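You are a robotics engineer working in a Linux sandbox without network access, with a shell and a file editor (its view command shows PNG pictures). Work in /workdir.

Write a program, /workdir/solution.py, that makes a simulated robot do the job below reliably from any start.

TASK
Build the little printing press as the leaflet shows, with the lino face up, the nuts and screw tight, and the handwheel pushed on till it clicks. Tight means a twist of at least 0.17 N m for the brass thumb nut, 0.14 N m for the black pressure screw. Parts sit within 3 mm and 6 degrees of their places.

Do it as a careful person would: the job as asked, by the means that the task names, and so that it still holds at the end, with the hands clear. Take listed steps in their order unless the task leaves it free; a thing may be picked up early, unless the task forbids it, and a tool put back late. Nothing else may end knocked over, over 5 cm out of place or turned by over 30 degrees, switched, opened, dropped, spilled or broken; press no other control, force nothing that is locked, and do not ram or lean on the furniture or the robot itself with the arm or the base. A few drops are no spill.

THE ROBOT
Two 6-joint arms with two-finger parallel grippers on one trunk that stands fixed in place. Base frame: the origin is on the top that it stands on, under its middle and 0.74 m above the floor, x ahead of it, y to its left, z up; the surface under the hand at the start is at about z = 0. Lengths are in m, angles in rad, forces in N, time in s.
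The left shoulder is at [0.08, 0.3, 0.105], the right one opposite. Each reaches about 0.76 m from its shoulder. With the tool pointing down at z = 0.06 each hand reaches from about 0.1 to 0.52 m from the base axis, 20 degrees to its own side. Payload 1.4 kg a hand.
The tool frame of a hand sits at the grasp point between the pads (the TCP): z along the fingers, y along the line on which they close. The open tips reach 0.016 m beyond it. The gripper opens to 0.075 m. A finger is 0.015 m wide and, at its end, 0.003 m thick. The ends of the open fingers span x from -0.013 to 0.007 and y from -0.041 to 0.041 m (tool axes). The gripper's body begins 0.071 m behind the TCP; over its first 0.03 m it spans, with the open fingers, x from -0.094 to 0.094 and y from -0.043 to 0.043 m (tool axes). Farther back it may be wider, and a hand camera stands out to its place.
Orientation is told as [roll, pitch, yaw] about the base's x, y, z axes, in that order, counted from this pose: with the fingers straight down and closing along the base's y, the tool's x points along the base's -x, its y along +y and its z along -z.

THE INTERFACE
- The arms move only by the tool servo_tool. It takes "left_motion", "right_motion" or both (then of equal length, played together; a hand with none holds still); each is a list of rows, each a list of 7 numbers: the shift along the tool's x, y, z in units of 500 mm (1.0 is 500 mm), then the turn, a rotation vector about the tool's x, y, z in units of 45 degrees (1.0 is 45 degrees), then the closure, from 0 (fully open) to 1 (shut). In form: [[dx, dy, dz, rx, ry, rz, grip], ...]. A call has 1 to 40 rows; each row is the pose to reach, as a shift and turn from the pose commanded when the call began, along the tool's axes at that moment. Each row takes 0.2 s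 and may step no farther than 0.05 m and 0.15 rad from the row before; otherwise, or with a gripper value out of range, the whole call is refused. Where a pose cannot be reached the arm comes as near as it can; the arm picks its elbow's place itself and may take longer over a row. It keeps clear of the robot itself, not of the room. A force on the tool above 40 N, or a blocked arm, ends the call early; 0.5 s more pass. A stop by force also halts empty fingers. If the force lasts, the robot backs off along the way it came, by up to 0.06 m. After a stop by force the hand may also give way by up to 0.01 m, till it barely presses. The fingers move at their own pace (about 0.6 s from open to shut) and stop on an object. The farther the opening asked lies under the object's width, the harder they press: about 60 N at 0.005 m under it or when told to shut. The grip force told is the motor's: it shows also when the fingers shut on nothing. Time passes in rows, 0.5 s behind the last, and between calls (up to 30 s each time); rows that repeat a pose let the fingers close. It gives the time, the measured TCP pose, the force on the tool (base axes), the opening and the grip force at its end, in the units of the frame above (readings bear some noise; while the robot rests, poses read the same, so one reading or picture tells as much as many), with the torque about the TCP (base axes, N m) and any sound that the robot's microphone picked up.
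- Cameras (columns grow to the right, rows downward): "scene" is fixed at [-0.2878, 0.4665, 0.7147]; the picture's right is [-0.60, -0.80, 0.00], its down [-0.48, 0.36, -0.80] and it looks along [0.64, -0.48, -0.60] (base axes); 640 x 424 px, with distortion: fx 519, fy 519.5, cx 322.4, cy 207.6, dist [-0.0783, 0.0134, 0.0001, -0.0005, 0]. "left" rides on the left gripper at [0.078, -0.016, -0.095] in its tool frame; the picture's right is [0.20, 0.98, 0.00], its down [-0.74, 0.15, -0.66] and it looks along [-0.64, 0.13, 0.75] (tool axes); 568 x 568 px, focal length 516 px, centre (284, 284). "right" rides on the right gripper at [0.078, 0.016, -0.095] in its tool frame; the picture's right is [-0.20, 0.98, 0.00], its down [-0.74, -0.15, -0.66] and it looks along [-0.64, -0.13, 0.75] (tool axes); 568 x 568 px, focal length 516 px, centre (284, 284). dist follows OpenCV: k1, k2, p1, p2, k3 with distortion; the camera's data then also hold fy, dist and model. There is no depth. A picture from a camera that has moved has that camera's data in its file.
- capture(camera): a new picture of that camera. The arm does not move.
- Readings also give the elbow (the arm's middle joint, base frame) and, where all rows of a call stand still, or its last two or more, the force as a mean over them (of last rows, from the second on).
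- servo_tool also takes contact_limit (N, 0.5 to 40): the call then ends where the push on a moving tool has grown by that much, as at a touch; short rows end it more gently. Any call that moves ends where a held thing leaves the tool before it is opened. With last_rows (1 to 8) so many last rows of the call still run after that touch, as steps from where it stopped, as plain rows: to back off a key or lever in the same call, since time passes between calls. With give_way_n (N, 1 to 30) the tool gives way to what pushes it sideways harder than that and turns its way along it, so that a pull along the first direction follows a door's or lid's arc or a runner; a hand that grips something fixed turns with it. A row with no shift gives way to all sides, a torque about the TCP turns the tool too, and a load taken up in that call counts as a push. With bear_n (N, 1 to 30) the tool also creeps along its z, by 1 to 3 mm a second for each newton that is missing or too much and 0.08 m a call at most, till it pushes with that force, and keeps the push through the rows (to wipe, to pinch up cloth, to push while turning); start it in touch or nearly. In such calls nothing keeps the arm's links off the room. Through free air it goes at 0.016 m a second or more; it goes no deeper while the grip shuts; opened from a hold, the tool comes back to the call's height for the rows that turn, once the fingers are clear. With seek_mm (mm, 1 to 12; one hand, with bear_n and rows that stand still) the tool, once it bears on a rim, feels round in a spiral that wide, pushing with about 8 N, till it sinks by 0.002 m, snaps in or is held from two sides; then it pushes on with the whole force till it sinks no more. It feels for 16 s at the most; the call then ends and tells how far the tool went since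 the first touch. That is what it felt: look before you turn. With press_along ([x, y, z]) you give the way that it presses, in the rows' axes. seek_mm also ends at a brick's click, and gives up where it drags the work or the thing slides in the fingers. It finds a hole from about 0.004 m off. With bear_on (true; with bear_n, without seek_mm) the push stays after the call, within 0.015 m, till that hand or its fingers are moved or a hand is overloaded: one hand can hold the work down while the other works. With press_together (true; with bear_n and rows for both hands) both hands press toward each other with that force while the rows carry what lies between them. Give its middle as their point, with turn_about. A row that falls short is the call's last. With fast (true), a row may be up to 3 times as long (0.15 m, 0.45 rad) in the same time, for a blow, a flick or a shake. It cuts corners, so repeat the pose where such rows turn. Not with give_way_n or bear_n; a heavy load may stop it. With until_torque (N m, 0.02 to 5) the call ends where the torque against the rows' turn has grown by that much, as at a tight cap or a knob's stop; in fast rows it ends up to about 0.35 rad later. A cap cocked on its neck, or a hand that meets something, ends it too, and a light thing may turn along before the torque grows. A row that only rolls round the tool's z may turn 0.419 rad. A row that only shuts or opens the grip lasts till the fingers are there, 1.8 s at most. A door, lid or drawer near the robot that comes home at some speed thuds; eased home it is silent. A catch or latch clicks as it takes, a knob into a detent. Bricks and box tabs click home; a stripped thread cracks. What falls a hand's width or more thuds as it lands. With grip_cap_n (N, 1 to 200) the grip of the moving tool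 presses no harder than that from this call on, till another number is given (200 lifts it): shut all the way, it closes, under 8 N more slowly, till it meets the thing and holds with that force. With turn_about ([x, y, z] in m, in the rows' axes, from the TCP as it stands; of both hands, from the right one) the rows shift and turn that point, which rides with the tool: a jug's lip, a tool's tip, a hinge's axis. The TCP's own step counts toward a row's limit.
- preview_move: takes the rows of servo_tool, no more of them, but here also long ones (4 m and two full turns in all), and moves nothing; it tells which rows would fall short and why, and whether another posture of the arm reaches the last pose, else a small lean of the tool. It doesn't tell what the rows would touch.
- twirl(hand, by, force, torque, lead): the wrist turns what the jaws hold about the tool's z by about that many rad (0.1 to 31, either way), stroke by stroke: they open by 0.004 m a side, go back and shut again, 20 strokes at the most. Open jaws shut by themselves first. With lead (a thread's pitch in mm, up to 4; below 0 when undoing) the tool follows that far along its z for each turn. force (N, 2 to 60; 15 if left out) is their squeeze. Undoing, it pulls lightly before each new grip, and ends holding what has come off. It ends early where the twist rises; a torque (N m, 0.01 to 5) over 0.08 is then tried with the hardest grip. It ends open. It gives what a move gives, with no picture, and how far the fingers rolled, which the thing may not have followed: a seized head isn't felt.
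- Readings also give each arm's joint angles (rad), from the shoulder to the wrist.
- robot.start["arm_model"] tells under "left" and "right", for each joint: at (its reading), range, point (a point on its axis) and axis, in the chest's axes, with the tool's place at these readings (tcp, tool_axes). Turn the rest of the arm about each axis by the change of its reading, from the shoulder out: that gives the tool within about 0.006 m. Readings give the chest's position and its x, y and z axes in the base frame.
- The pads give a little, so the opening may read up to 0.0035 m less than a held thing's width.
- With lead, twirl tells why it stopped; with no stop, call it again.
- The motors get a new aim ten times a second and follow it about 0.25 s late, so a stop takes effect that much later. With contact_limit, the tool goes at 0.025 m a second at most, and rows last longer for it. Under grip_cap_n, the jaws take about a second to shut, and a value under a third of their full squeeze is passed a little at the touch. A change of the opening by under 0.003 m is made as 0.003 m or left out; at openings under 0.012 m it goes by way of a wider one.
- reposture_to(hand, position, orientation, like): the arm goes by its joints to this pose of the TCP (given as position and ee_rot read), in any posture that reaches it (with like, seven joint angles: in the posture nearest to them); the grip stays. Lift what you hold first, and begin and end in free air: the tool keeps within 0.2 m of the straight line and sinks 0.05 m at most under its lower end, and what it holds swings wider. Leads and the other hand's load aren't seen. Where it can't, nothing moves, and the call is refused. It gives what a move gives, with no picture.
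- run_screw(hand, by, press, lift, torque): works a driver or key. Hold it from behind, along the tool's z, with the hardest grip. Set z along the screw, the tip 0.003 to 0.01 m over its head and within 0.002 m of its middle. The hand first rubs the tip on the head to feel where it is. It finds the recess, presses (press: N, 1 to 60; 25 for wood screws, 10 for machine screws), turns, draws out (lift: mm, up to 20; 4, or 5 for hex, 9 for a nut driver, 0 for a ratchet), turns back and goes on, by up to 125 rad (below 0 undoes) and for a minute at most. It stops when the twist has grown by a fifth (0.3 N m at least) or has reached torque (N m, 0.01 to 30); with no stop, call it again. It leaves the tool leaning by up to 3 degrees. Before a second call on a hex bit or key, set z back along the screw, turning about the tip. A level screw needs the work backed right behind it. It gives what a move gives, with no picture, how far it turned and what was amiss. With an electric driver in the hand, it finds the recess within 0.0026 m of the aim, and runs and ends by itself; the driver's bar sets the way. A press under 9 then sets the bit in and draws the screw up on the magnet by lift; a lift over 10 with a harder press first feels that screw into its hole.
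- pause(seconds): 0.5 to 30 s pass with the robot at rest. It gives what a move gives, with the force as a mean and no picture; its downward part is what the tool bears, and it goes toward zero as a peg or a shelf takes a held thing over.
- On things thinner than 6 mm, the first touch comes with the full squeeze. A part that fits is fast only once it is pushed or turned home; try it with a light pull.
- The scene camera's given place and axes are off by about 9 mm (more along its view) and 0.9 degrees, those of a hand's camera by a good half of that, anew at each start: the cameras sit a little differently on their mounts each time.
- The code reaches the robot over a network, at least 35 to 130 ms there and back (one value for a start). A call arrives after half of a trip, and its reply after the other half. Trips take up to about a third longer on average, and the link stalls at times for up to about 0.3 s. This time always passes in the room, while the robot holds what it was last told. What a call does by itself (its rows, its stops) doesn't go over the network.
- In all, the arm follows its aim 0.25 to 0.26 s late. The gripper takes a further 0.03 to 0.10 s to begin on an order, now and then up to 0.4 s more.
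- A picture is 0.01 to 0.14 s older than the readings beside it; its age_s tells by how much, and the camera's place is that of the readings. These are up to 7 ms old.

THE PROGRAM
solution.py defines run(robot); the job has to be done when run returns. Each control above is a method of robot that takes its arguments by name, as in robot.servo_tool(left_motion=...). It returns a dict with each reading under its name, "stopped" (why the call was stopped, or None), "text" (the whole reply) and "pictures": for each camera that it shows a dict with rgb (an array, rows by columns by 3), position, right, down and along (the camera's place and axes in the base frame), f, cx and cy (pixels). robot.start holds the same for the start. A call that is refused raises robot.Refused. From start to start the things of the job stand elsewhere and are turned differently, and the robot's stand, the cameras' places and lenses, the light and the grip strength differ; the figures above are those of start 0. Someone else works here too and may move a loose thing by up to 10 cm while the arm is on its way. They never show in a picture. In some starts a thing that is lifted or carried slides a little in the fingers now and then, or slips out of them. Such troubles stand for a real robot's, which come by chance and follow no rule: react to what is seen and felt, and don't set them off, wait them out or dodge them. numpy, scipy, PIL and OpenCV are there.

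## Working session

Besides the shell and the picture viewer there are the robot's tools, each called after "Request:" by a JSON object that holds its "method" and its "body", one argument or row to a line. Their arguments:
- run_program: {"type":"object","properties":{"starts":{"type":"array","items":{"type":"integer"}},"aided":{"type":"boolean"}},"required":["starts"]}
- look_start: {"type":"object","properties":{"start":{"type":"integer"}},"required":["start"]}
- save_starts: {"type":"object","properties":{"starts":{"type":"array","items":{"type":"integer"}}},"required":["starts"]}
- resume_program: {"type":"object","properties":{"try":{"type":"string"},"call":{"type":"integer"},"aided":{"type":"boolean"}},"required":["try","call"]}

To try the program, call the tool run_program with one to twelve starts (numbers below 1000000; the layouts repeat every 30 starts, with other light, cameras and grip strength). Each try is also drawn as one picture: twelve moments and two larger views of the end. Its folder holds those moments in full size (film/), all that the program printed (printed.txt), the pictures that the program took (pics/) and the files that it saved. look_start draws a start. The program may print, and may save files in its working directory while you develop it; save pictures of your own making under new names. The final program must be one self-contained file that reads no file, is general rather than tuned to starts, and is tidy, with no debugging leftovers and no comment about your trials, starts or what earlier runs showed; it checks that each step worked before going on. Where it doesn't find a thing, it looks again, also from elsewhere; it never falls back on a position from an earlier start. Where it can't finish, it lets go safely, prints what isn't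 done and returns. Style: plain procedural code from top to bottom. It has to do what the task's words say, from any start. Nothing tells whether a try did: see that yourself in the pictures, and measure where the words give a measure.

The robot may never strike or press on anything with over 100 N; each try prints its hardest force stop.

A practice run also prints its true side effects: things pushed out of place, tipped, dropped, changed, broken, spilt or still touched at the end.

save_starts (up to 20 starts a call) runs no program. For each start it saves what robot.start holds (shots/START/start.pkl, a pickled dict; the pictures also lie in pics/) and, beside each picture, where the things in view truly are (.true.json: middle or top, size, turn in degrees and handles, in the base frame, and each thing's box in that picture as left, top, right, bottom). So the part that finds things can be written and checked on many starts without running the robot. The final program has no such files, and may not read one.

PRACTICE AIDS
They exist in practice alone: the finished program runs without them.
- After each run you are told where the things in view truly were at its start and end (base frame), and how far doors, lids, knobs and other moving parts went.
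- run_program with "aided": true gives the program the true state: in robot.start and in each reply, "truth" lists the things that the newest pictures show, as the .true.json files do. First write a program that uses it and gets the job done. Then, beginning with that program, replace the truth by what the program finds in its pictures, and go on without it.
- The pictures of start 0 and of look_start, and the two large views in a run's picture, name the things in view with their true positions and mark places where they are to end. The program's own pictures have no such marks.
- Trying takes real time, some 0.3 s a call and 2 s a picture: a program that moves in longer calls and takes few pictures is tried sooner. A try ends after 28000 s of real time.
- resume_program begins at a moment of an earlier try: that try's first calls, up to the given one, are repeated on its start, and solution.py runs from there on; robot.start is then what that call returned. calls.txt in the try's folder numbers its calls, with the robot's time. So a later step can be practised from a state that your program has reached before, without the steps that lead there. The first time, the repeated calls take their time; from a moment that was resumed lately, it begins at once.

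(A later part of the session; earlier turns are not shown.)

View /workdir/pics/a.png

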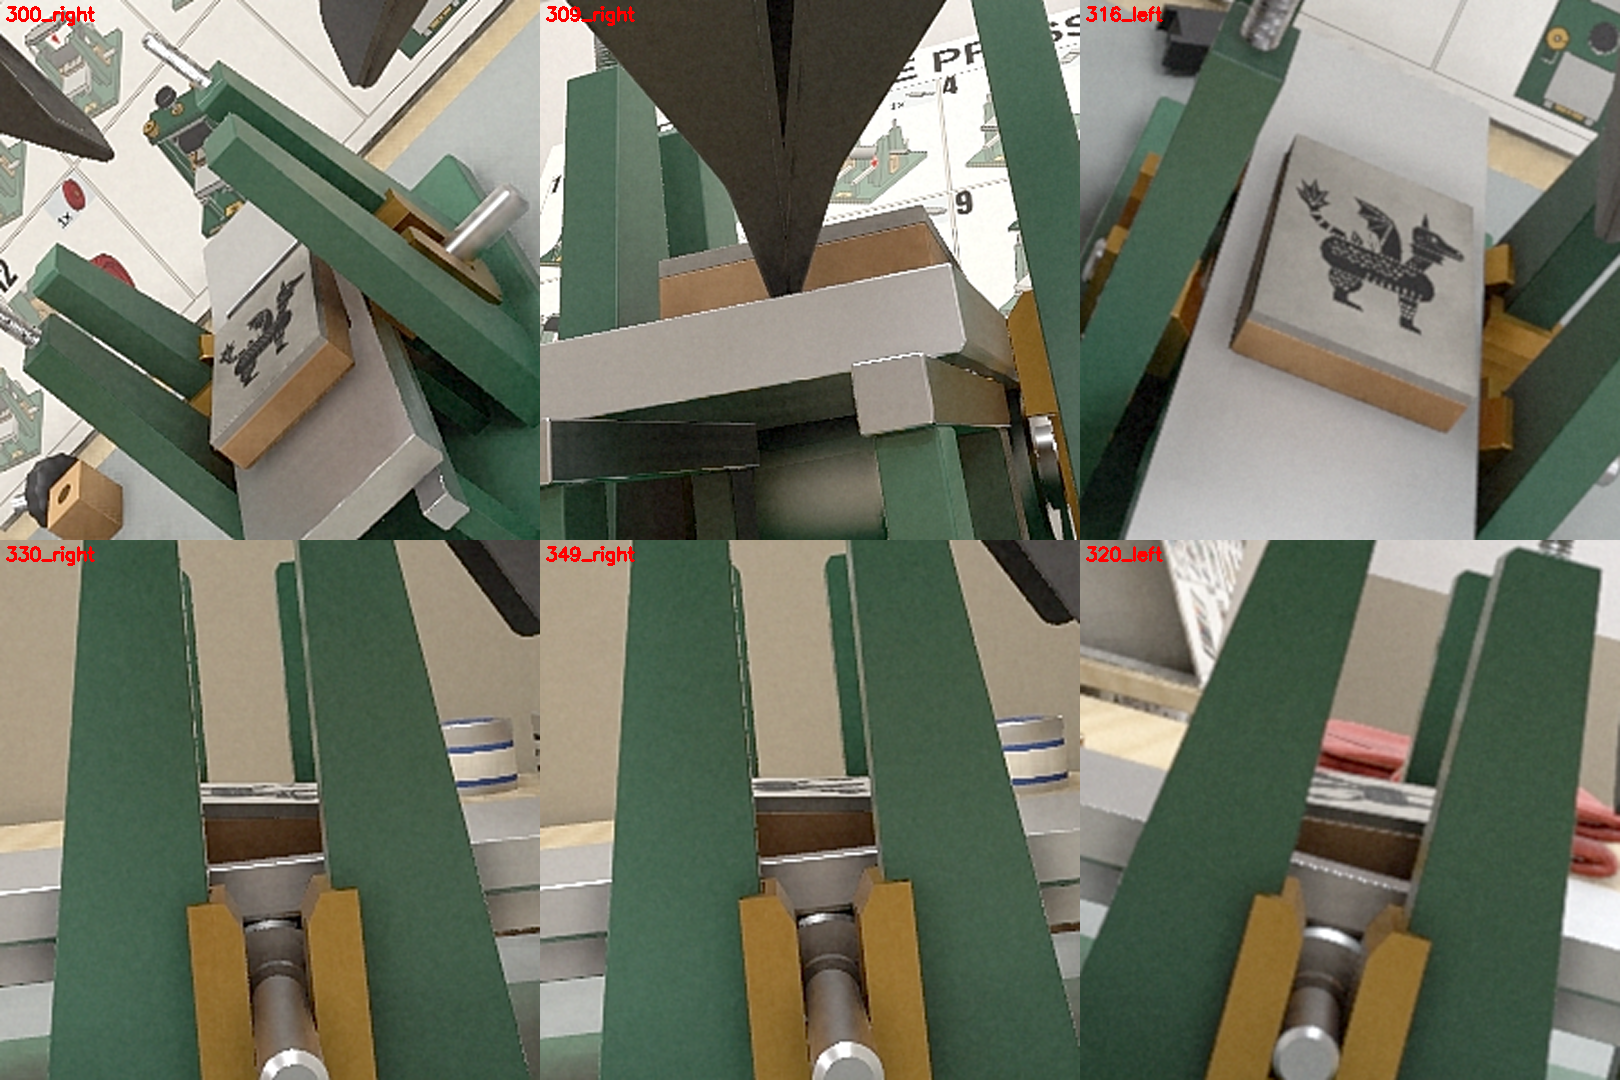

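```bash
cd /workdir; ls -d runs/03[0-7]_* | while read d; do echo -n "$(basename $d):$(ls $d/v 2>/dev/null | wc -l) "; done; echo; for d in runs/03[0-7]_*; do [ -f $d/log.txt ] && echo "$(basename $d) $(grep -a 'creep -4.0' $d/log.txt | sed 's/.*short//' | cut -c1-6 | tr '\n' ' ')"; done; cat dev/spy.py dev/w.py; cat dev/cp4.py
```

```text
030_start34:672 030_start35:504 030_start36:212 030_start45:820 030_start46:490 030_start47:474 030_start48:642 030_start49:550 030_start51:490 030_start52:476 031_start60:598 031_start61:502 031_start62:500 031_start63:542 031_start67:494 031_start68:558 031_start69:562 031_start78:490 031_start83:478 031_start85:592 032_start100:514 032_start101:482 032_start102:504 032_start103:500 032_start104:512 032_start110:674 032_start114:480 032_start115:14 032_start116:512 032_start117:496 032_start118:522 032_start119:534 033_start100:0 034_start100:88 035_start100:54 036_start124:488 036_start125:528 036_start126:464 036_start135:506 036_start136:542 036_start137:502 036_start139:534 036_start141:686 036_start142:528 036_start145:498 037_start100:106 
030_start34 
030_start35 
030_start36 
030_start45 
030_start46 
030_start47 
030_start48 
030_start49 
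030_start51 
030_start52 
031_start60 
031_start61 
031_start62 
031_start63 
031_start67 
031_start68 
031_start69 
031_start78 
031_start83 
031_start85 
032_start100 
032_start101 
032_start102 
032_start103 
032_start104 
032_start110 
032_start114 
032_start115 
032_start116 
032_start117 
032_start118 
032_start119 
033_start100 
034_start100 
035_start100  4.4 [  3.9 [ 
036_start124 
036_start125  1.6 [ 
036_start126 
036_start135  1.7 [ 
036_start136  1.8 [ 
036_start137 
036_start139 
036_start141  2.1 [  2.2 [  2.2 [  2.3 [  1.5 [ 
036_start142 
036_start145 
037_start100  14.2   4.1 [  1.4 [  2.2 [ 
import pickle as _pk,time as _tm,traceback as _tb,os as _os,glob as _gl
np.set_printoptions(precision=1,suppress=True,linewidth=200)
class Spy:
    def __init__(s,robot): s.r=robot;s.start=robot.start;s.Refused=robot.Refused;s.log=[];s.truth=None;s.n=0;s.t=0;s.stop_at=9999
    def __getattr__(s,name):
        def call(**kw):
            assert _tm.time()-_T0<LIMIT and s.n<s.stop_at,'time is up'
            r=getattr(s.r,name)(**kw);s.n+=1;s.truth=r.get('truth',s.truth);s.t=r.get('time',s.t)
            if r.get('stopped'): log('STOPPED',r['stopped'])
            if name!='capture' and any(w in r.get('text','') for w in ('heard',)): log('SOUND',[l for l in r['text'].split('\n') if any(w in l for w in ('sound','click','thud','crack','heard'))])
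            s.log.append((name,kw,{k:v for k,v in r.items() if k!='pictures'}));return r
        return call
LIMIT=5000;_T0=_tm.time();_L=open('log.txt','w');_last=[None]
def log(*a): _print('%d'%getattr(getattr(world,'robot',None),'n',0),*a,file=_L,flush=True)
_print=print
def print(*a): log('PRINT',*a)
def ft(arm): return 'F',np.array(world.reading[arm.name+'_wrist_force']),'T',np.array(world.reading[arm.name+'_wrist_torque'])*100,'w %.1f g %.0f'%(arm.opening*1000,world.reading[arm.name+'_grasp_force'])
def mm(T): return np.r_[twist(T)[:3]*1000,np.degrees(twist(T)[3:])]
def rel(p): return mm(invert(world.frame.pose)@p)
def state():
    return dict(n=world.robot.n,frame=world.frame.pose,unseen=world.unseen,margin=world.margin,failures=world.failures,
      arms=[{k:v for k,v in vars(a).items() if k not in('held','sample')}|dict(held=next((i for i,p in enumerate(world.parts) if p is a.held),None),sample=Record(f=a.sample.f,size=a.sample.size,centre=a.sample.centre)) for a in world.arms],
      parts=[{k:v for k,v in vars(p).items() if k not in('kind','shape')}|dict(kind=p.kind.name) for p in world.parts])
def checkpoint(name): _pk.dump(state(),open('ck_%s.pkl'%name,'wb'));log('checkpoint',name,'sim %.0f real %.0f'%(world.robot.t,_tm.time()-_T0))
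def restore(robot,d):
    global _T0;_T0=_tm.time()
    if isinstance(d,str): d=_pk.load(open(_gl.glob(d)[0],'rb'))
    world.robot,world.kinds,world.chance=robot,make_kinds(),np.random.default_rng(0);robot.n=d['n']
    world.frame=make_thing(frame_shape(),d['frame'],None);world.fixtures=[world.frame,make_thing(board_shape(),d['frame']),make_thing(surroundings_shape(),d['frame'])]
    world.unseen,world.margin,world.failures,world.looker=d['unseen'],d['margin'],d['failures'],None;world.mistakes=[]
    world.parts=[Record(**p|dict(kind=world.kinds[p['kind']],shape=world.kinds[p['kind']].shape)) for p in d['parts']]
    world.arms=[Record(**a|dict(held=None if a['held'] is None else world.parts[a['held']])) for a in d['arms']]
    for p in world.parts:
        if p.state=='fitted': p.step=min((s for s in STEPS if s.name==p.kind.name),key=lambda s:length((world.frame.pose@s.seat-p.pose)[:3,3]))
    map_ground()
_o=dict(globals())
def snap(arm):
    v=_o['snap'](arm);v.n=world.robot.n;_os.makedirs('v',exist_ok=True);cv2.imwrite('v/%04d.png'%v.n,v.rgb.astype(np.uint8)[...,::-1])
    if hasattr(world,'unseen'): _pk.dump(state()|dict(arm=arm.name,white=v.white,truth=world.robot.truth),open('v/%04d.pkl'%v.n,'wb'))
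    return v
def draw(view,things,tag=''):
    im=(255*(view.rgb/255.)**0.6).astype(np.uint8);U=[edge_pixels(view,invert(view.pose)@t.pose,seen_edges(view,t,scenery()))[1] for t in things]
    u=project(view,apply(invert(view.pose)@things[0].pose,things[0].shape.cloud));c=(u.min(0)+u.max(0))/2;r=min(284,(u.max(0)-u.min(0)).max()*0.7+40);c=(c.clip(r,568-r)-r).astype(int);r=int(2*r)
    im=cv2.resize(im[c[1]:c[1]+r,c[0]:c[0]+r],(400,400),interpolation=cv2.INTER_CUBIC if r<400 else cv2.INTER_AREA)
    for k,uv in enumerate(U):
        for u in uv: cv2.circle(im,tuple((((u-c+0.5)*400/r-0.5)*16).astype(int)),12,[(255,0,255),(0,255,255),(255,255,0)][k%3],-1,cv2.LINE_AA,4)
    im=np.ascontiguousarray(im[::-1,::-1]);cv2.putText(im,'%d%s %s'%(view.n,view.arm.name[0],tag),(3,16),0,0.55,(255,255,0),2);_os.makedirs('o',exist_ok=True);cv2.imwrite('o/%04d.jpg'%view.n,im[...,::-1])
def hook(name,after):
    if name not in _o: return
    def f(*a,**k):
        r=_o[name](*a,**k);after(r,*a,**k);return r
    globals()[name]=f
sc=lambda v,p:'%.2f/%.2f/%.2f'%(*fit_score(v,p,scenery()),tint_score(v,p,scenery()))
hook('refit',lambda r,v,p,s:(log('refit',r,sc(v,p),rel(p.pose)),draw(v,[p],'refit')))
hook('examine',lambda r,v,p:(log('examine',p.kind.name,'%.2f'%p.credit,sc(v,p),rel(p.pose)),draw(v,[p],'examine')))
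hook('fit_held',lambda r,v,*a:(_last[0] is not None and abs(_last[0].n-v.n)<2 or log('held',sc(v,v.arm.held),mm(v.arm.held.grasp)),draw(v,[v.arm.held],'held')))
hook('register',lambda r,v,*a:(_last.__setitem__(0,v),r or (log('register failed',sc(v,world.frame)),draw(v,[world.frame],'register'))))
def _m(r,own,side,base):
    arm=own.arm;views=[v for v in (own,side) if v];p=arm.held;log('measure',r[1]>0.6,*[sc(v,p)[:9]+':'+sc(v,world.frame)[:4] for v in views],rel(p.pose),'grasp',mm(p.grasp)[:3])
    for v in views: draw(v,[p,world.frame]+[base]*(base is not world.frame),'measure')
hook('measure',_m)
hook('plan',lambda r,p,s,t:log('plan',p.kind.name,r[0].name,'cost %.1f'%r[1].cost,'w',r[1].width,mm(r[1].pose),len(r[2])))
hook('advance',lambda r,arm,*a:log('advance short %.1f'%(r*1000),'F',np.array(world.reading[arm.name+'_wrist_force'])))
hook('glide',lambda r,arm,tool,free=True,lead=0:log('  glide' if free else '  press',r*1000,*([] if free else ['F',np.array(world.reading[arm.name+'_wrist_force'])])))
hook('poking_pose',lambda r,p,*a:log('poke',r[0].name,a[2]*1000,rel(r[1])[:3],r[1][:3,2]))
hook('set_fingers',lambda r,arm,o,*k:o==0 and not k and log('fingers %.0f -> %.1f'%(o*1000,arm.opening*1000)))
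hook('turning_pose',lambda r,*a:log('turning',r[0].name,'lean %.0f span %.0f'%(np.degrees(np.arccos(-r[1][2,2])),np.degrees(r[2]))))
hook('check_place',lambda r,p,s,pl:(log('seat',p.kind.name,r,sc(_last[0],p),rel(p.pose),rel(base_pose(s))[:3] if s.base else ''),draw(_last[0],[p,world.frame],'seat')))
def saved(f):
    def run(robot):
        spy=Spy(robot);t0=_tm.time();c0=_tm.process_time()
        try: f(spy)
        except Exception: _print(_tb.format_exc()[-500:]);log(_tb.format_exc())
        _print('real %.0f s cpu %.0f s calls %d'%(_tm.time()-t0,_tm.process_time()-c0,spy.n))
        if type(robot).__name__!='Fake': _pk.dump(spy.log,open('calls.pkl','wb'))
    return run
# whole run with checkpoints; a step that needs too many calls ends the run
_run=_o['run'];_k=[0];BUDGET=420
def fit_part(step):
    world.robot.stop_at=world.robot.n+BUDGET+200*bool(step.twist);_o['fit_part'](step);checkpoint('s%d'%next(k for k,s in enumerate(STEPS) if s is step))
    world.robot.stop_at=9999
def survey():
    checkpoint('cal');_o['survey']();checkpoint('survey')
    for p in world.parts: log(p.kind.name,'%.2f'%p.credit,(middle_of(p)-world.frame.pose[:3,3])*1000)
def _resume(robot):
    global begin,survey,STEPS
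    if RESUME:
        def begin(r): restore(r,RESUME[0])
        def survey(): pass
        f=fit_part
        globals()['fit_part']=lambda step: f(step) if RESUME[1]<=next(k for k,s in enumerate(STEPS) if s is step)<STOP else None
    _run(robot)
def print(*a):
    if a and isinstance(a[0],Exception) and not isinstance(a[0],Trouble): log(''.join(_tb.format_exception(a[0])))
    log('PRINT',*a)
    if str(a[0]).startswith(('Not done','The press is')): _print(*a)
RESUME=None;STOP=14;LIMIT=8000
run=saved(_resume)
from cp1 import *
N=0
for run,n,k,l in lines([sys.argv[1]],'seat'):
    name=re.search(r'seat (.*) (True|False)',l)[1]
    try: v,part,step=prep(run,n,k,name)
    except Exception as e: continue
    if name=='bed' and abs(unit(v.pose[:3,3]-middle_of(part))[1])<0.7: continue
    nom=nearest_twin(part.kind,base_pose(step)@step.seat,part.pose);lp=logged_pose(l)
    ent=nearest_twin(part.kind,base_pose(step)@step.entry,part.pose)
    if length((lp-ent)[:3,3])<length((lp-nom)[:3,3]): nom=ent
    ok=register(v,SLIDING);s,sh=best_fit(v,part,[nom],(2,2,4,2,2,2));seen=ok and s>=.7 and sh>=.25 and fit_placed(part,step,[v],nom);at=seen and is_at(part,nom);N+=1
    tr=truth_off(v,part);sft,trn=offset_from(part,nom)
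    if at!=('True' in l): print(run,n,name,'was','True' in l,'seen',seen,'%.2f'%s,(sft*1000).round(1),np.degrees(trn).round(0),'true',None if tr is None else tr.round(0),flush=True)
print(N)
```

```bash
cd /workdir; cat src/f_looking.py; cat src/e_motion.py
```

```text
# ---------------------------------------------------------------- looking with the hand cameras

ORIGIN = Record(pose=HERE)
BOARD_TOP = 0.006
ERROR_SPREAD = np.array([0.04] * 6 + [0.06] * 6 + [0.003, 0.003, 0.006] + [0.008] * 3)


def make_thing(shape, pose, kind=None):
    return Record(shape=shape, pose=pose, kind=kind, swell=-MM, state="loose" if kind and kind.grips else "fixed")


def middle_of(thing):
    return apply(thing.pose, thing.shape.centre)


def scenery():
    return world.fixtures[:2] + world.parts


def anchor(thing, spread, pose=None):
    """A belief that a thing's middle is about where it is now, or at this pose. spread is in the base's axes."""
    pose = thing.pose if pose is None else pose
    place = moved(apply(pose, thing.shape.centre))
    return tie(ORIGIN, place, thing, invert(pose) @ place, spread)


def add_screens(view, arm, joints):
    """Tells a view where the robot is in its way."""
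    partner = other(arm)
    view.screens = [(fingers_shape(round(arm.opening / MM)), invert(arm.eye), 0.7 * MM),
                    (hand_of(partner), invert(view.pose) @ tool_at(partner, partner.joints), 2 * MM)]
    middles = np.vstack([balls(each, at)[:len(ARM_BALLS)] for each, at in ((arm, joints), (partner, partner.joints))])
    view.balls = np.vstack([np.c_[middles, np.tile(RADII[:len(ARM_BALLS)], 2)], POLE])
    return view


def foreseen(arm, joints):
    """The view, without its picture, that an arm would have in a posture."""
    view = Record(pose=camera_at(arm, joints), f=arm.sample.f, size=arm.sample.size, centre=arm.sample.centre)
    return add_screens(view, arm, joints)


def snap(arm):
    """Takes a picture. Its white is the colour of the grey board."""
    shot = world.robot.capture(camera=arm.name)["pictures"][arm.name]
    view = add_screens(make_view(shot, camera_at(arm, arm.joints)), arm, arm.joints)
    view.arm, view.joints = arm, arm.joints
    if world.fixtures:
        board = world.fixtures[1]
        points = box(np.arange(-160, 125, 10), np.arange(-370, 375, 10), [1.5]) * MM
        points = points[in_sight(view, board, points, screens_of(view, scenery()))]
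        if len(points) > 25:
            arm.white = np.median(look_up(view.rgb, project(view, apply(invert(view.pose) @ board.pose, points))), axis=(0, 1))
    view.white = view.white if arm.white is None else arm.white
    return view


def viewpoints(arm, targets, near, far, count=8000):
    """Random postures, none of them reaching backward, whose camera has a target above the fingers. Gives joints, camera poses and costs."""
    ways = unit(world.chance.normal(size=(count, 3)))
    ways[:, 2] = -np.abs(ways[:, 2])
    right = unit(np.cross(ways, world.chance.normal(size=(count, 3))))
    cameras = np.tile(HERE, (count, 1, 1))
    cameras[:, :3] = np.stack([right, np.cross(ways, right), ways, targets - ways * world.chance.uniform(near, far, (count, 1))], 2)
    cameras = cameras[(cameras[:, 2, 3] > 0.04) & (ways[:, 2] < -0.1)] @ rigid(-0.24 * X)
    joints = joints_for(arm, cameras @ invert(arm.eye))
    costs = np.where(np.abs(joints[:, 0]) < 1.45, strain(arm, joints, 0.06) + 0.15 * length(joints - arm.joints), np.inf)
    return tuple(values[np.isfinite(costs)] for values in (joints, cameras, costs))


def go_to_best(arm, joints, costs, judge):
    """Goes to the cheapest posture that has room, with what judge adds to its cost. Tells whether there is one."""
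    ranked = []
    for k in np.argsort(costs)[:min(400, np.isfinite(costs).sum())]:
        room, lowest = clearance(arm, joints[k:k + 1])
        if room[0] > 1.2 * world.margin and lowest[0] > 0.03 + world.margin:
            ranked.append((costs[k] + judge(joints[k]), k))
            if len(ranked) == 30:
                break
    return any(manages(travel, arm, joints[k]) for _, k in sorted(ranked)[:4])


def share_in_sight(view, thing):
    whole = outline(thing.shape, apply(invert(thing.pose), view.pose[:3, 3]))[::3, :3]
    return in_sight(view, thing, whole, screens_of(view, scenery())).mean()


def look_at(arm, thing, near, far, dislike):
    """A picture of a thing, if there is a place to take it from. dislike rates postures by their joints and the ways to the camera."""
    for count, beyond in ((8000, 0), (40000, 0.08)):
        joints, cameras, costs = viewpoints(arm, middle_of(thing), near, far + beyond, count)
        ways = cameras[:, :3, 3] - middle_of(thing)
        costs += dislike(joints, unit(ways)) + 5 * length(ways)
        if go_to_best(arm, joints, costs, lambda posture: 5 * (1 - share_in_sight(foreseen(arm, posture), thing))):
            return snap(arm)
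    return None


def shaken(shape, poses, count, spread):
    """Each pose, and count more that stray from it by about spread."""
    strays = world.chance.normal(size=(count, 6)) * spread * np.repeat([MM, PI / 180], 3)
    return np.array([moved(stray[:3]) @ turned_about(apply(pose, shape.centre), stray[3:]) @ pose
                     for pose in poses for stray in np.vstack([np.zeros(6), strays])])


def best_fit(view, thing, poses, spread, reach=22):
    """Leaves a thing at the pose near these that fits a picture best. Gives its score and its share in sight."""
    fits = []
    starts = slide(view, thing.shape, shaken(thing.shape, poses, 12, np.minimum(spread, 5) * 0.7), reach, 1)
    for thing.pose in [pose for _, pose in starts[:3]] + [poses[0]]:
        belief = anchor(thing, spread)
        widest = np.clip(thing.shape.radius / length(middle_of(thing) - view.pose[:3, 3]) * 15, 2.5, 6)
        for _ in range(4):
            before = thing.pose
            adjust([thing], [(view, thing)], [belief], scenery(), np.geomspace(widest, 1, 8))
            if length(apply(thing.pose, thing.shape.corners) - apply(before, thing.shape.corners)).max() < 2 * MM:
                break
        score, share = fit_score(view, thing, scenery())
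        fits.append((score + 0.3 * tint_score(view, thing, scenery()), score, share, thing.pose))
        if fits[-1][0] > 1.17:
            break
    _, score, share, thing.pose = max(fits, key=lambda fit: fit[0])
    return score, share


# ---------------------------------------------------------------- calibration

def find_fingers(arm, views):
    """Finds where the camera sits on the hand, from the outline of the open fingers."""
    shape = fingers_shape(round(FULL_OPENING / MM))
    keep = (shape.edges[:, 2] > -0.038) & (np.abs(shape.edges[:, 5]) + (shape.edges[:, 2] > 0.0155) > 0.3)
    fingers = make_thing(with_edges(shape, keep), invert(arm.lens))
    belief = tie(ORIGIN, fingers.pose @ arm.lens, fingers, arm.lens, (4, 4, 6, 0.35, 0.35, 0.35))
    views = [Record(**{**vars(view), "pose": HERE, "screens": [], "balls": POLE[:0]}) for view in views]
    points, _, normals = edge_pixels(views[0], fingers.pose, seen_edges(views[0], fingers, []))
    shifts = box(np.arange(-12, 12.1, 0.75), np.arange(-12, 12.1, 0.75), np.arange(-15, 15.1, 1.5)) * MM
    scores = 0
    for view in views[:3]:
        slopes = np.dstack(np.gradient(cv2.GaussianBlur(view.image.mean(2), (0, 0), 1.7))[::-1])
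        found = (look_up(slopes, project(view, points + batch[:, None])) for batch in np.array_split(shifts, 60))
        scores += np.concatenate([np.abs(np.sum(slope * normals, axis=2)).clip(0, 3).mean(1) for slope in found])
    fingers.pose = moved(shifts[scores.argmax()]) @ fingers.pose
    adjust([fingers], [(view, fingers) for view in views], [belief], [], (4, 3, 2, 2, 1.5, 1, 1, 1))
    arm.eye = invert(fingers.pose)


def fit_arms():
    """Fits both arms' errors to all sightings of the frame, and the frame's place, too, till parts are placed by it."""
    def misses(values):
        frame = world.frame.pose @ untwist(values[36:])
        rows = [values[:36] / np.tile(ERROR_SPREAD, 2), frame[2, :2] / 0.002, [(frame[2, 3] - BOARD_TOP) / 0.002]]
        rows.append(values[36:] * 1e5 * bool(world.parts))
        for arm, errors in zip(world.arms, (values[:18], values[18:36])):
            if arm.sightings:
                joints, frames, weights = map(np.array, zip(*arm.sightings))
                off = frames @ invert(frame) @ modelled_camera(arm, joints, errors)
                off = np.c_[off[:, :3, 3], (off[:, (2, 0, 1), (1, 2, 0)] - off[:, (1, 2, 0), (2, 0, 1)]) / 2]
                rows.append(np.einsum("nij,nj->ni", weights, off).ravel())
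        return np.concatenate(rows)

    start = np.concatenate([arm.errors for arm in world.arms] + [np.zeros(6)])
    values = least_squares(misses, start, loss="soft_l1", f_scale=2, x_scale=0.01, max_nfev=15).x
    world.arms[0].errors, world.arms[1].errors = values[:18], values[18:36]
    for thing in world.fixtures:
        thing.pose = thing.pose @ untwist(values[36:])


def note_sighting(view):
    """Uses a view that stands rightly to the frame to calibrate the arm."""
    loose = tie(ORIGIN, view.pose, view, HERE, (20, 20, 20, 5, 5, 5))
    pose, covariance = view.pose, adjust([view], [(view, world.frame)], [loose], scenery(), (1,))
    covariance, view.pose = 9 * covariance + np.diag([MM] * 3 + [0.004] * 3) ** 2, pose
    view.arm.sightings.append((view.joints, invert(view.pose) @ world.frame.pose, invert(np.linalg.cholesky(covariance))))
    fit_arms()


def sight_frame(view):
    """Finds the frame near its known place in a picture, and calibrates with it."""
    frame, known = world.frame, world.frame.pose
    poses = shaken(frame.shape, [known], 40, np.repeat([10, 4], 3) / np.sqrt(1 + len(view.arm.sightings)))
    score, share = best_fit(view, frame, [pose for _, pose in slide(view, frame.shape, poses, 80)[:4]], (30, 30, 30, 6, 6, 6))
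    found, frame.pose = frame.pose, known
    if score > 0.73 and share > 0.4:
        view.pose = known @ invert(found) @ view.pose
        note_sighting(view)


def find_frame():
    """Looks over the table between the arms till the frame shows."""
    kind = make_kind("frame", frame_shape(), "green", [Z], [])
    for attempt in range(10):
        arm = world.arms[attempt % 2]
        park(other(arm))
        target = np.array([0.35, 0, 0.05]) + world.chance.normal(0, (0.03, 0.1, 0)) * (attempt > 1)
        joints, cameras, costs = viewpoints(arm, target, 0.36, 0.44)
        costs += 10 * length(cameras[:, :3, 3] - (0.2, 0.2 * arm.side, 0.36))
        go_to_best(arm, joints, costs, lambda posture: 0)
        view = snap(arm)
        found = search(view, kind, BOARD_TOP, lambda place: length(place - target) < 0.35)
        world.frame = make_thing(kind.shape, HERE, kind)
        if found and best_fit(view, world.frame, [pose for _, pose in found[:8]], (30, 30, 30, 8, 8, 8))[0] > 0.73:
            pose = world.frame.pose if world.frame.pose[0, 0] > 0 else world.frame.pose @ rigid(PI * Z)
            world.fixtures = [world.frame, make_thing(board_shape(), pose), make_thing(surroundings_shape(), pose)]
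            world.frame.pose = pose
            return note_sighting(view)
    raise Trouble("the press frame was not found")


def calibrate(arm):
    """Looks at the frame from postures that differ as much as they can."""
    park(other(arm))
    views = [arm.sample]

    def sameness(joints, ways):
        earlier = np.array([sighting[0] for sighting in arm.sightings] + [arm.joints])
        return 2 * np.exp(-length(joints[:, None] - earlier).min(1)) + 10 * np.maximum(0.4 - ways[:, 2], 0)

    for _ in range(20):
        view = look_at(arm, world.frame, 0.33 if len(arm.sightings) < 3 else 0.25, 0.4, sameness)
        if view:
            sight_frame(view)
            view.maps.clear()
            views.append(view)
        if len(arm.sightings) >= 7:
            return find_fingers(arm, views)
    raise Trouble("the %s camera does not make out the frame" % arm.name)

# ---------------------------------------------------------------- commanding the arms
# A joint trails its command by its friction (the play) and by its load (the droop).

world = Record(clicked=False)
PLAY = np.array([5, 8, 10, 9, 7, 7]) * 0.001
STIFFNESS = np.array([80, 80, 80, 10, 10, 4])
FULL_OPENING = 0.075


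def other(arm):
    return world.arms[arm is world.arms[0]]


def take(reading):
    for arm in world.arms:
        arm.joints = solve(arm, read_pose(reading, arm.name))
        arm.opening = reading[arm.name + "_gripper_width"]
        if arm.held:
            arm.held.pose = tool_at(arm, arm.joints) @ invert(arm.held.grasp)
    world.reading = reading
    world.clicked |= any(word in reading["text"].partition("heard:")[2] for word in ("click", "snap"))


def check_hold(arm):
    part = arm.held
    if part and arm.opening < part.width * MM * 0.75 - 2 * MM:
        arm.held = None
        forget(part)
        set_fingers(arm, FULL_OPENING / 3)
        raise Trouble("the %s slipped out of the fingers" % part.kind.name)


def send(arm, aims, **options):
    """Plays commanded postures as rows, and tells whether all of them were followed."""
    aims = [aim for start, end in zip([arm.aim, *aims], aims) for aim in spaced(arm, start, end, 0.047, 0.145)]
    for first in range(0, len(aims), 24):
        batch = np.array(aims[first:first + 24])
        steps = [twist(pose) for pose in invert(links(arm, arm.aim)[-1]) @ links(arm, batch)[-1]]
        rows = [[*(step[:3] / 0.5).tolist(), *(step[3:] / (PI / 4)).tolist(), float(arm.closure)] for step in steps]
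        try:
            take(world.robot.servo_tool(**{arm.name + "_motion": rows}, **options))
        except world.robot.Refused as refusal:
            raise Trouble("a move was refused: %s" % refusal)
        short = world.reading["stopped"] or "out of reach" in world.reading["text"]
        if "would meet" in world.reading["text"]:
            arm.bars = np.vstack([arm.bars, arm.joints])
        arm.aim, arm.droop = (arm.joints, np.zeros(6)) if short else (batch[-1], arm.droop)
        check_hold(arm)
        if short:
            return False
    return True


def spaced(arm, start, end, shift, turn):
    """Postures from after start to end, so that the tool steps no farther than shift and turn."""
    tools = links(arm, np.linspace(start, end, 11))[-1]
    steps = np.array([twist(invert(a) @ b) for a, b in zip(tools, tools[1:])])
    count = int(10 * max(length(steps[:, :3]).max() / shift, length(steps[:, 3:]).max() / turn)) + 1
    return list(np.linspace(start, end, count + 1)[1:])


def line_to(arm, tool, shift=0.01, turn=0.06):
    """Postures along the straight line from the fingers to a pose."""
    here = tool_at(arm, arm.joints)
    step = twist(invert(here) @ tool)
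    count = int(max(length(step[:3]) / shift, length(step[3:]) / turn)) + 1
    return postures_for(arm, [here @ untwist(step * (k + 1) / count) for k in range(count)])


def postures_for(arm, tools):
    postures = joints_for(arm, np.array(tools))
    if not np.isfinite(postures).all():
        raise Trouble("the %s arm is too short" % arm.name)
    return postures.clip(arm.limits[:, 0] + 0.025, arm.limits[:, 1] - 0.025)


def follow(arm, postures, **options):
    """Goes through postures, with each joint's command ahead by its play."""
    aims = postures + arm.droop + PLAY * np.tanh(np.diff(np.vstack([arm.joints, postures]), axis=0) / 0.002)
    return send(arm, aims, **options)


def lead_for(arm, point, force):
    """How far the joints' commands have to lead for the hand to push on one of its points with a force."""
    places = apply_all(tool_at(arm, arm.joints + 1e-4 * np.eye(7)[:, :6]), point[None])[:, 0]
    return (places[:6] - places[6]) / 1e-4 @ force / STIFFNESS


def learn_droop(arm, posture, gain):
    """What is too much for a droop tells that the command stands elsewhere than believed, as it may after a stop."""
    droop = arm.droop + gain * (posture - arm.joints)
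    arm.droop = droop.clip(-0.03, 0.03)
    arm.aim = arm.aim + arm.droop - droop


def glide(arm, tool, free=True, lead=0):
    """Goes straight to a pose with a fading tremble that frees the joints from their friction, and then takes up a lead.

    Free air tells the droop. Gives the shift from that pose to where the fingers end."""
    postures = line_to(arm, tool, 0.01 if free else 0.003)
    ways = PLAY * np.array(list(itertools.product((1, -1), repeat=6)))
    tips = links(arm, postures[-1] + np.vstack([ways, np.zeros(6)]))[-1][:, :3, 3]
    sizes = np.concatenate([np.full(len(postures), 2.6), np.geomspace(3.2, 0.9, 14), [0]])
    tremble = (sizes * (-1) ** np.arange(len(sizes)))[:, None] * ways[length(tips[:-1] - tips[-1]).argmin()]
    aims = np.vstack([postures, postures[-1] + lead * ramp(np.arange(15), 1, 9)[:, None]]) + arm.droop + tremble
    if send(arm, aims) and free:
        learn_droop(arm, postures[-1], 0.9 if len(postures) > 1 else 0.5)
    return tool_at(arm, arm.joints)[:3, 3] - tool[:3, 3]


def advance(arm, tool):
    """Goes straight on to a pose in short strides, till something is in the way. Gives how far short it ends."""
    way = unit(tool[:3, 3] - tool_at(arm, arm.joints)[:3, 3])
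    postures = line_to(arm, tool, 0.006)
    for stride in np.array_split(postures, (len(postures) + 3) // 4):
        follow(arm, stride)
        if (tool_at(arm, stride[-1]) - tool_at(arm, arm.joints))[:3, 3] @ way > 5 * MM:
            break
    return (tool - tool_at(arm, arm.joints))[:3, 3] @ way


def relax(arm):
    """Stops pushing, and stays."""
    send(arm, spaced(arm, arm.aim, arm.joints + arm.droop, 0.02, 0.1))


def set_fingers(arm, opening, squeeze=200):
    arm.closure = np.clip(1 - opening / FULL_OPENING, 0, 1)
    send(arm, [arm.aim] * (3 if squeeze == 200 else 5), grip_cap_n=squeeze)


# ---------------------------------------------------------------- finding a free way

def without(things, others):
    return [thing for thing in things if not any(thing is other for other in others)]


def obstacles(apart):
    return without(world.fixtures + world.parts, [apart])


def hand_of(arm):
    return hand_shape(arm.side, 5 * round(arm.opening / 0.005))


def clearance(arm, joints, far=0.05):
    """For a stack of postures: how far arm, hand and load keep from everything else, and their lowest points."""
    middles = balls(arm, joints)
    tools = tool_at(arm, joints)
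    others = np.vstack([balls(other(arm), other(arm).joints), POLE[:, :3], middles[0, :1]])
    sizes = np.concatenate([RADII, POLE[:, 3], RADII[:1]])
    room = np.minimum(body_gap(arm, joints, middles) + 0.01, ball_gap(middles, RADII, others[:len(RADII)], RADII) - 0.008)
    points = apply_all(tools, hand_of(arm).cloud)
    if arm.held:
        load = apply_all(tools @ invert(arm.held.grasp), arm.held.shape.cloud)
        room = np.minimum(room, ball_gap(load, np.zeros(load.shape[1]), others, sizes))
        points = np.hstack([points, load])
    lowest = points[..., 2].min(1)
    radii = np.concatenate([RADII[6:len(ARM_BALLS)], np.zeros(points.shape[1])])
    points = np.hstack([middles[:, 6:len(ARM_BALLS)], points])
    for thing in obstacles(arm.held):
        local = apply(invert(thing.pose), points)
        outside = np.maximum(thing.shape.low - local, local - thing.shape.high).max(-1) - radii
        near = outside < far
        if near.any():
            outside[near] = depth(thing.shape, local[near]) - np.broadcast_to(radii, near.shape)[near]
            room = np.minimum(room, outside.min(1))
    return np.minimum(room, far), lowest


def route(arm, goal):
    """Postures that lead to the goal, clear of everything and high over the table; none if there is no way."""
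    ends = np.array([arm.joints, goal])
    room, low = clearance(arm, ends)
    places = tool_at(arm, ends)
    if room[1] < -0.005:
        return []

    def free(joints):
        away = length(tool_at(arm, joints)[:, None, :3, 3] - places[:, :3, 3])
        clear, lowest = clearance(arm, joints)
        return ((clear > np.minimum(world.margin, (room - 0.002 + 0.15 * away).min(1)))
                & (lowest > np.minimum(0.07 + world.margin, (low - 0.002 + 0.4 * away).min(1))))

    nodes = [ends - lift * np.eye(6)[1] for lift in (0.1, 0.2, 0.35, 0.5, 0.7)]
    for step in (0.03, 0.06, 0.1):
        nodes += [joints_for(arm, places @ moved(-step * Z)), joints_for(arm, moved(step * Z) @ places)]
    shares = world.chance.uniform(size=(150, 1))
    nodes.append(ends[0] + shares * (ends[1] - ends[0]) + world.chance.normal((0, -0.4, 0, 0, 0, 0), 0.35, (150, 6)))
    nodes = np.vstack(nodes)
    nodes = nodes[np.isfinite(nodes).all(1)].clip(arm.limits[:, 0] + 0.04, arm.limits[:, 1] - 0.04)
    nodes = np.vstack([ends, nodes[free(nodes)]])
    costs = length((nodes[:, None] - nodes) * [1, 1, 1, 0.7, 0.7, 0.4]) + 0.1
    checked = set()
    for _ in range(400):
        before = dijkstra(costs, indices=1, return_predecessors=True)[1]
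        if before[0] < 0:
            break
        path = [0]
        while path[-1] != 1:
            path.append(before[path[-1]])
        for leg in zip(path, path[1:]):
            if leg not in checked and not free(np.array(spaced(arm, *nodes[list(leg)], 0.012, 0.06))).all():
                costs[leg] = costs[leg[::-1]] = np.inf
                break
            checked.add(leg)
        else:
            return nodes[path[1:]]
    return []


def travel(arm, goal):
    """Goes to a posture. Where the hand is hemmed in it rises, where it is held up it backs off, and it tries another way."""
    for _ in range(3):
        postures, arm.offset = [arm.joints], np.eye(4)
        for posture in route(arm, goal):
            postures += spaced(arm, postures[-1], posture, 0.035, 0.11)
        if len(postures) > 1 and follow(arm, np.array(postures[1:])):
            return learn_droop(arm, goal, 0.5)
        back = postures[:length(postures - arm.joints).argmin()][:-4:-1]
        if back:
            follow(arm, np.array(spaced(arm, arm.joints, back[0], 0.035, 0.11) + back[1:]))
        else:
            withdraw(arm, 0.05)
    raise Trouble("the %s arm finds no free way" % arm.name)


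def park(arm):
    """Draws an arm with an empty hand back to its own side."""
    if np.abs(arm.joints - arm.rest).max() > 0.1 and not arm.held:
        travel(arm, arm.rest)
```

```bash
cd /workdir; cat dev/cp1.py; for d in runs/032_* runs/036_*; do echo "== $(basename $d)"; awk '/seat lino/{f=1} f{print} /plan rubber/{exit}' $d/log.txt | grep -a -E 'seat|poke|press' | head -8 | cut -c1-135; done
```

```text
# free versus anchored fits on saved seat views
from ds import *
def prep(run,n,k,name):
    v=state_at(run,n)
    for p in world.parts:
        if p.state=='fitted': p.step=min((s for s in STEPS if s.name==p.kind.name),key=lambda s:length((world.frame.pose@s.seat-p.pose)[:3,3]))
    ps=[p for p in world.parts if p.kind.name==name and p.state=='set'] or [p for p in world.parts if p.kind.name==name and p.state=='fitted']
    part=ps[0];step=STEPS[k] if part.state=='set' else part.step
    return v,part,step
def truth_off(v,part):
    f,t=true_of(v,'frame'),true_of(v,part.kind.name,middle_of(part))
    if not f or not t: return None
    return (world.frame.pose[:3,:3].T@(np.array(t['centre'])-f['centre']))*1000
if __name__=='__main__':
  for run,n,k,l in lines(sys.argv[1].split(','),'seat (%s)'%sys.argv[2]):
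    name=re.search(r'seat (.*) (True|False)',l)[1]
    v,part,step=prep(run,n,k,name);nom=nearest_twin(part.kind,base_pose(step)@step.seat,part.pose)
    guess=part.pose;st=part.state;part.state='set';ok=register(v)
    s,sh=best_fit(v,part,[guess],(2,2,4,2,2,2));f=rel(part.pose);t=tint_score(v,part,scenery())
    print(run,n,name,'way',unit(v.pose[:3,3]-middle_of(part)).round(1),'true',None if truth_off(v,part) is None else truth_off(v,part).round(1),'free %.2f/%.2f/%.2f'%(s,sh,t),f[:3],'logged',l.split(name)[1].strip()[:42],flush=True)
== 032_start100
263 seat lino True 0.68/0.82/0.82 [-20.4  -0.9  59.4   0.3   7.3  -0.8] [0.3 0.1 0.7]
263 poke right 20.40188642954346 [-62.   -3.8  77.5] [ 0.8  0.2 -0.6]
273   press [0.7 0.2 0.7] F [ 0.2  0.9 -1.1]
276 seat lino True 0.36/0.43/0.98 [-0.1 -0.2 55.7  0.4  0.2 -0.7] [-0.7  0.1  0.7]
280 seat bed True 0.77/0.52/0.90 [ 0.6  0.2 50.2 -0.5 -0.1 -0.5] 
== 032_start101
273 seat lino True 0.82/0.66/0.87 [-18.9   2.2  58.2  -0.3   7.8  -2. ] [ 2.3  0.1 -0.4]
273 poke right 20.828439634709 [-59.9  -0.4  77.3] [ 0.7  0.2 -0.7]
284   press [-0.1  0.  -0.3] F [-0.1  0.2 -0.1]
287 seat lino True 0.96/0.78/0.96 [ 1.7  0.3 55.7 -0.1  0.3 -0.5] [ 2.6 -0.  -0. ]
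288 seat bed True 0.90/0.46/0.96 [ 0.1  0.8 51.6 -0.1  1.1 -0.6] 
== 032_start102
293 seat lino True 0.96/0.69/0.75 [-22.   -0.3  59.5   0.2   8.2   0.1] [-1.1  0.1 -0.1]
293 poke right 20.462278676957624 [-64.4  -4.9  74.3] [ 0.9  0.3 -0.4]
303   press [-0.5 -0.2  0.6] F [-0.5  0.6  0. ]
309 seat lino True 0.79/1.00/0.85 [-1.3  0.1 55.7  0.1 -0.2 -0.1] [-1.2  0.3  0.3]
310 seat bed True 0.91/0.77/1.00 [-1.7  0.  51.4 -0.3  1.  -0.3] 
== 032_start103
292 seat lino True 0.54/0.56/0.78 [-19.5   0.3  58.7  -0.2   6.9  -0.3] [1.6 0.3 0.1]
292 poke right 20.494419421191857 [-60.9  -3.1  77.1] [ 0.7  0.2 -0.6]
302   press [0.2 0.8 0.3] F [-0.3 -0.2 -1.1]
305 seat lino True 0.95/0.41/0.98 [ 0.8  0.3 55.8  0.1 -0.1  0. ] [1.3 0.2 0.5]
309 seat bed True 0.99/0.76/1.00 [-0.6  0.6 51.5 -0.2  0.6 -0.2] 
== 032_start104
262 seat lino True 0.86/0.70/0.54 [-18.   -0.3  60.2   0.8   8.8   0.1] [5.4 0.1 0.7]
262 poke right 22.86807301886383 [-60.   -5.   75.4] [ 0.9  0.3 -0.4]
273   press [-0.5  0.2 -0.9] F [1.  0.8 0.5]
279 seat lino True 0.81/1.00/0.94 [ 5.2  0.3 56.  -0.3  0.   0.1] [5.2 0.6 0.9]
280 seat bed True 0.66/0.55/0.97 [-0.4  0.2 50.9 -0.3  0.5  0.1] 
== 032_start110
293 seat lino True 0.93/0.68/0.87 [-19.9   0.7  59.3   0.8   7.9   0.3] [ 0.9  1.6 -0.2]
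293 poke right 19.754882698164057 [-62.4  -2.9  74. ] [ 0.9  0.2 -0.4]
303   press [-0.3  0.6 -0.5] F [-1.2 -1.1  0.1]
318 seat lino True 0.63/0.39/0.52 [ 0.   0.9 54.8  0.9 -0.1  0.1] [1.7 1.8 0. ]
319 seat bed True 0.75/0.41/0.81 [ 0.3 -0.1 50.3  0.  -0.   0.4] 
== 032_start114
262 seat lino False 0.82/1.00/0.97 [-21.9  -0.2  60.4   0.1   8.2  -0.2] [1.6 0.4 0.2]
262 poke right 22.852370265473123 [-64.4  -4.5  74.4] [ 0.9  0.3 -0.4]
272   press [ 0.5 -0.5  0.6] F [-0.3  2.6  0.4]
278 seat lino True 0.97/0.87/0.95 [ 1.2  0.1 55.9  0.1  0.   0.1] [1.6 0.2 0.5]
279 seat bed True 0.99/0.63/1.00 [ 0.6  0.1 51.5 -0.4  0.5 -0. ] 
== 032_start115
== 032_start116
301 seat lino True 0.72/0.64/0.79 [-20.3   0.4  59.7  -0.7   8.    0.2] [ 1.  -0.2  0.2]
301 poke right 20.612471898038947 [-62.8  -3.1  74.2] [ 0.9  0.2 -0.4]
311   press [-0.3  2.2  1.9] F [ 3.8  1.2 -1.6]
317 seat lino True 0.78/1.00/0.91 [ 0.6  0.  55.8 -0.6 -0.1 -0.4] [0.9 0.1 0.5]
322 seat bed True 0.87/0.47/0.75 [ 0.4  0.7 50.8  0.7  0.2 -0.4] 
== 032_start117
272 seat lino True 0.86/0.72/0.78 [-22.6   0.1  59.4  -0.5   7.6   0. ] [0.4 0.2 0.3]
272 poke right 22.343281880440344 [-64.9  -4.   74.7] [ 0.9  0.3 -0.4]
283   press [-0.1  0.6 -0.7] F [ 0.  -0.1 -1.4]
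289 seat lino True 0.78/1.00/0.93 [ 0.3  0.3 55.9 -0.9 -0.2 -0.4] [ 1.  -0.4  0.1]
290 seat bed True 0.84/0.63/0.98 [ 0.3  0.  50.5 -0.2  0.3  0. ] 
== 032_start118
300 seat lino True 0.83/1.00/0.99 [-20.4  -0.1  60.6  -0.1   7.7   0.1] [-0.   0.1  1.1]
300 poke right 19.952349879864837 [-62.6  -5.5  75. ] [ 0.9  0.4 -0.4]
308   press [-0.5  0.6  0.9] F [-0.1 -1.  -0.5]
314 seat lino True 0.83/1.00/0.76 [ 0.6  0.6 56.3 -0.6  0.1 -0.2] [0.9 0.4 0.9]
315 seat bed True 0.87/0.61/0.99 [ 0.8  0.  50.4 -0.4  0.5  0. ] 
== 032_start119
253 seat lino True 0.88/0.67/0.92 [-20.   -0.4  59.9   0.7   7.7   0.3] [ 0.1 -0.9  0.4]
253 poke right 19.61698098408724 [-62.5  -4.9  74.1] [ 0.9  0.2 -0.4]
262   press [0.2 0.2 0.4] F [ 0.2 -1.6  0.5]
268 seat lino True 0.96/1.00/0.78 [ 0.3 -0.4 55.9 -0.1  0.1 -0.1] [ 0.5 -0.1  0.8]
269 seat bed True 0.94/0.76/0.88 [ 0.1 -0.  50.9 -0.2  0.9 -0. ] 
== 036_start124
243 seat lino True 0.87/0.85/0.88 [-20.5   0.3  59.5   0.7   7.8  -0.8] [0.7 0.5 0.1]
243 poke right 20.73982123334583 [-62.6  -5.3  73.9] [ 0.8  0.4 -0.4]
253   press [ 0.8 -1.1 -0.2] F [-0.6 -1.6  0.7]
264 seat lino True 0.72/0.43/0.76 [ 0.5  0.2 55.2  0.8  0.4 -1. ] [0.8 0.8 0.2]
267 seat bed True 0.77/0.49/0.88 [ 0.7  0.  50.6 -0.1 -0.1  0.1] 
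== 036_start125
278 seat lino True 0.78/0.70/0.78 [-20.    0.2  59.   -0.5   7.4   0.2] [1.2 0.3 0.3]
278 poke right 20.770605530882122 [-61.9  -0.7  76.7] [ 0.8  0.  -0.6]
287   press [0.8 1.3 1.2] F [-0.8  0.5  0.7]
293 seat lino True 0.72/0.85/0.69 [ 0.5  0.6 55.9 -0.5 -0.1 -0. ] [ 1.6 -0.3  0.6]
301 seat bed True 0.93/0.43/0.92 [ 0.8 -0.6 50.7  0.2  0.6  0.4] 
== 036_start126
280 seat lino False 0.81/0.73/0.76 [-18.5   0.7  59.5   0.4   6.9  -0.2] [1.4 0.7 0.2]
280 poke right 19.21757448333217 [-60.8  -4.1  74.6] [ 0.9  0.3 -0.4]
289   press [-0.  -0.5  0.7] F [-0.5  0.5  1.4]
295 seat lino True 0.67/0.93/0.86 [ 0.8  0.  55.6 -0.  -0.4  0.1] [0.9 0.8 0.4]
298 seat bed True 0.90/0.47/0.64 [ 0.5  0.3 50.4 -0.4  0.  -0. ] 
== 036_start135
275 seat lino True 0.96/0.67/0.86 [-18.5   0.4  59.3   0.4   8.   -0.2] [ 1.4 -0.3 -0. ]
275 poke right 19.533943335875676 [-60.9  -2.6  74.8] [ 0.9  0.1 -0.4]
285   press [-0.5  0.4 -0.3] F [-1.1 -1.2  0. ]
291 seat lino True 0.77/0.82/0.97 [ 1.2  0.5 55.5 -0.2  0.  -0.3] [ 0.4 -0.2  0.9]
294 seat bed True 0.91/0.47/0.59 [ 1.2  0.2 50.5 -0.4 -0.  -0.2] 
294 poke right 1.8580976909089382 [ 80.8 -10.   68.1] [-0.1  0.6 -0.8]
326 seat bed True 0.94/0.47/0.69 [-0.7  0.1 50.5 -0.5 -0.  -0. ] 
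== 036_start136
283 seat lino False 0.80/1.00/1.00 [-19.5  -0.8  60.1  -0.1   7.   -0.3] [ 0.8 -0.9  0.3]
283 poke right 19.652521357920325 [-61.9  -6.1  74. ] [ 0.9  0.4 -0.4]
291   press [-0.8 -0.3 -0.7] F [ 0.3  0.9 -0.7]
297 seat lino True 0.83/0.87/0.93 [ 0.7  0.1 55.8 -0.5 -0.2 -0.1] [ 1.1 -0.3  0.3]
300 seat bed True 0.84/0.47/0.64 [ 1.1 -0.2 50.8  0.2 -0.   0. ] 
300 poke left 1.817908197791431 [83.3 11.2 66.3] [-0.3 -0.7 -0.7]
351 seat bed True 0.91/0.47/0.79 [ 0.7 -0.2 50.4  0.7 -0.1 -0.2] 
== 036_start137
258 seat lino True 0.88/0.64/0.91 [-21.   -0.4  60.    1.3   9.6   2.1] [-0.6 -0.1  0.9]
258 poke left 19.65383720483967 [-63.    3.7  74.9] [ 0.9 -0.3 -0.4]
268   press [0.5 0.8 0.1] F [ 0.2 -0.5 -1.1]
274 seat lino True 0.71/0.87/0.79 [-0.8 -0.3 56.3  0.4  0.   0.5] [-0.8 -0.   1. ]
277 seat bed True 0.83/0.47/0.75 [-0.2  0.  50.5  0.7  0.  -0. ] 
== 036_start139
308 seat lino True 0.77/0.64/0.83 [-19.   -0.4  59.2  -0.4   7.8   0. ] [1.1 0.6 0.3]
308 poke right 19.540252842638754 [-61.1  -3.5  75.8] [ 0.8  0.2 -0.5]
318   press [-0.8 -0.7 -1. ] F [ 0.2  0.7 -0.3]
321 seat lino True 0.90/0.45/1.00 [ 0.3  0.2 55.4 -0.   0.2  0.2] [-0.9 -0.3  0.3]
325 seat bed True 0.95/0.47/0.82 [ 0.3  0.4 50.5 -0.3 -0.  -0.2] 
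== 036_start141
284 seat lino True 0.85/0.65/0.85 [-19.3  -0.1  59.1  -0.4   8.1   0.4] [2.5 1.6 0.5]
293   press [0.5 0.6 0.1] F [ 0.6 -0.1 -0.3]
316   press [-1.9 -0.5 -1.6] F [ 0.9 -0.7  1.2]
317   press [1.4 0.5 1.8] F [-0.6 -0.2 -0.5]
326 seat lino False 0.97/1.00/0.98 [-10.7   0.7  59.4   0.6   6.9   0.1] [ 2.  -0.2 -0. ]
326 poke right 12.255968905185513 [-53.1  -1.6  75.1] [ 0.9  0.1 -0.5]
334   press [ 0.1  0.  -1.2] F [ 0.2 -0.1  0.1]
337 seat lino True 0.94/0.36/0.92 [ 1.4  0.1 55.3 -0.1 -0.1  0. ] [ 1.  -0.2 -0.1]
== 036_start142
280 seat lino True 0.91/0.85/0.89 [-20.4  -0.3  59.4   1.4   7.5  -0.4] [0.9 0.5 0.2]
280 poke right 20.72799215306471 [-62.8  -5.   73.9] [ 0.9  0.3 -0.4]
290   press [-0.   0.8 -0. ] F [-0.6 -1.2 -1.2]
301 seat lino True 0.65/0.63/0.73 [ 1.5 -1.1 56.3  0.7 -0.2 -0.2] [1.1 0.7 0.1]
307 seat bed True 0.81/0.41/0.45 [ 0.6 -0.  50.7 -0.6  0.2 -0.3] 
== 036_start145
256 seat lino True 0.79/0.62/0.86 [-22.   -0.3  59.5   0.6   7.7   0.4] [0.1 0.7 0.3]
256 poke left 21.882480962070677 [-64.1   4.1  75.7] [ 0.8 -0.3 -0.5]
267   press [-0.2 -1.2  0.2] F [-0.2 -0.1 -0.3]
273 seat lino True 0.87/0.87/0.94 [ 0.1 -0.1 55.5  0.4 -0.2  0.5] [-0.2  0.4  0.5]
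276 seat bed True 0.85/0.51/0.96 [ 0.3  0.1 51.  -0.3 -0.1 -0.2] 
```

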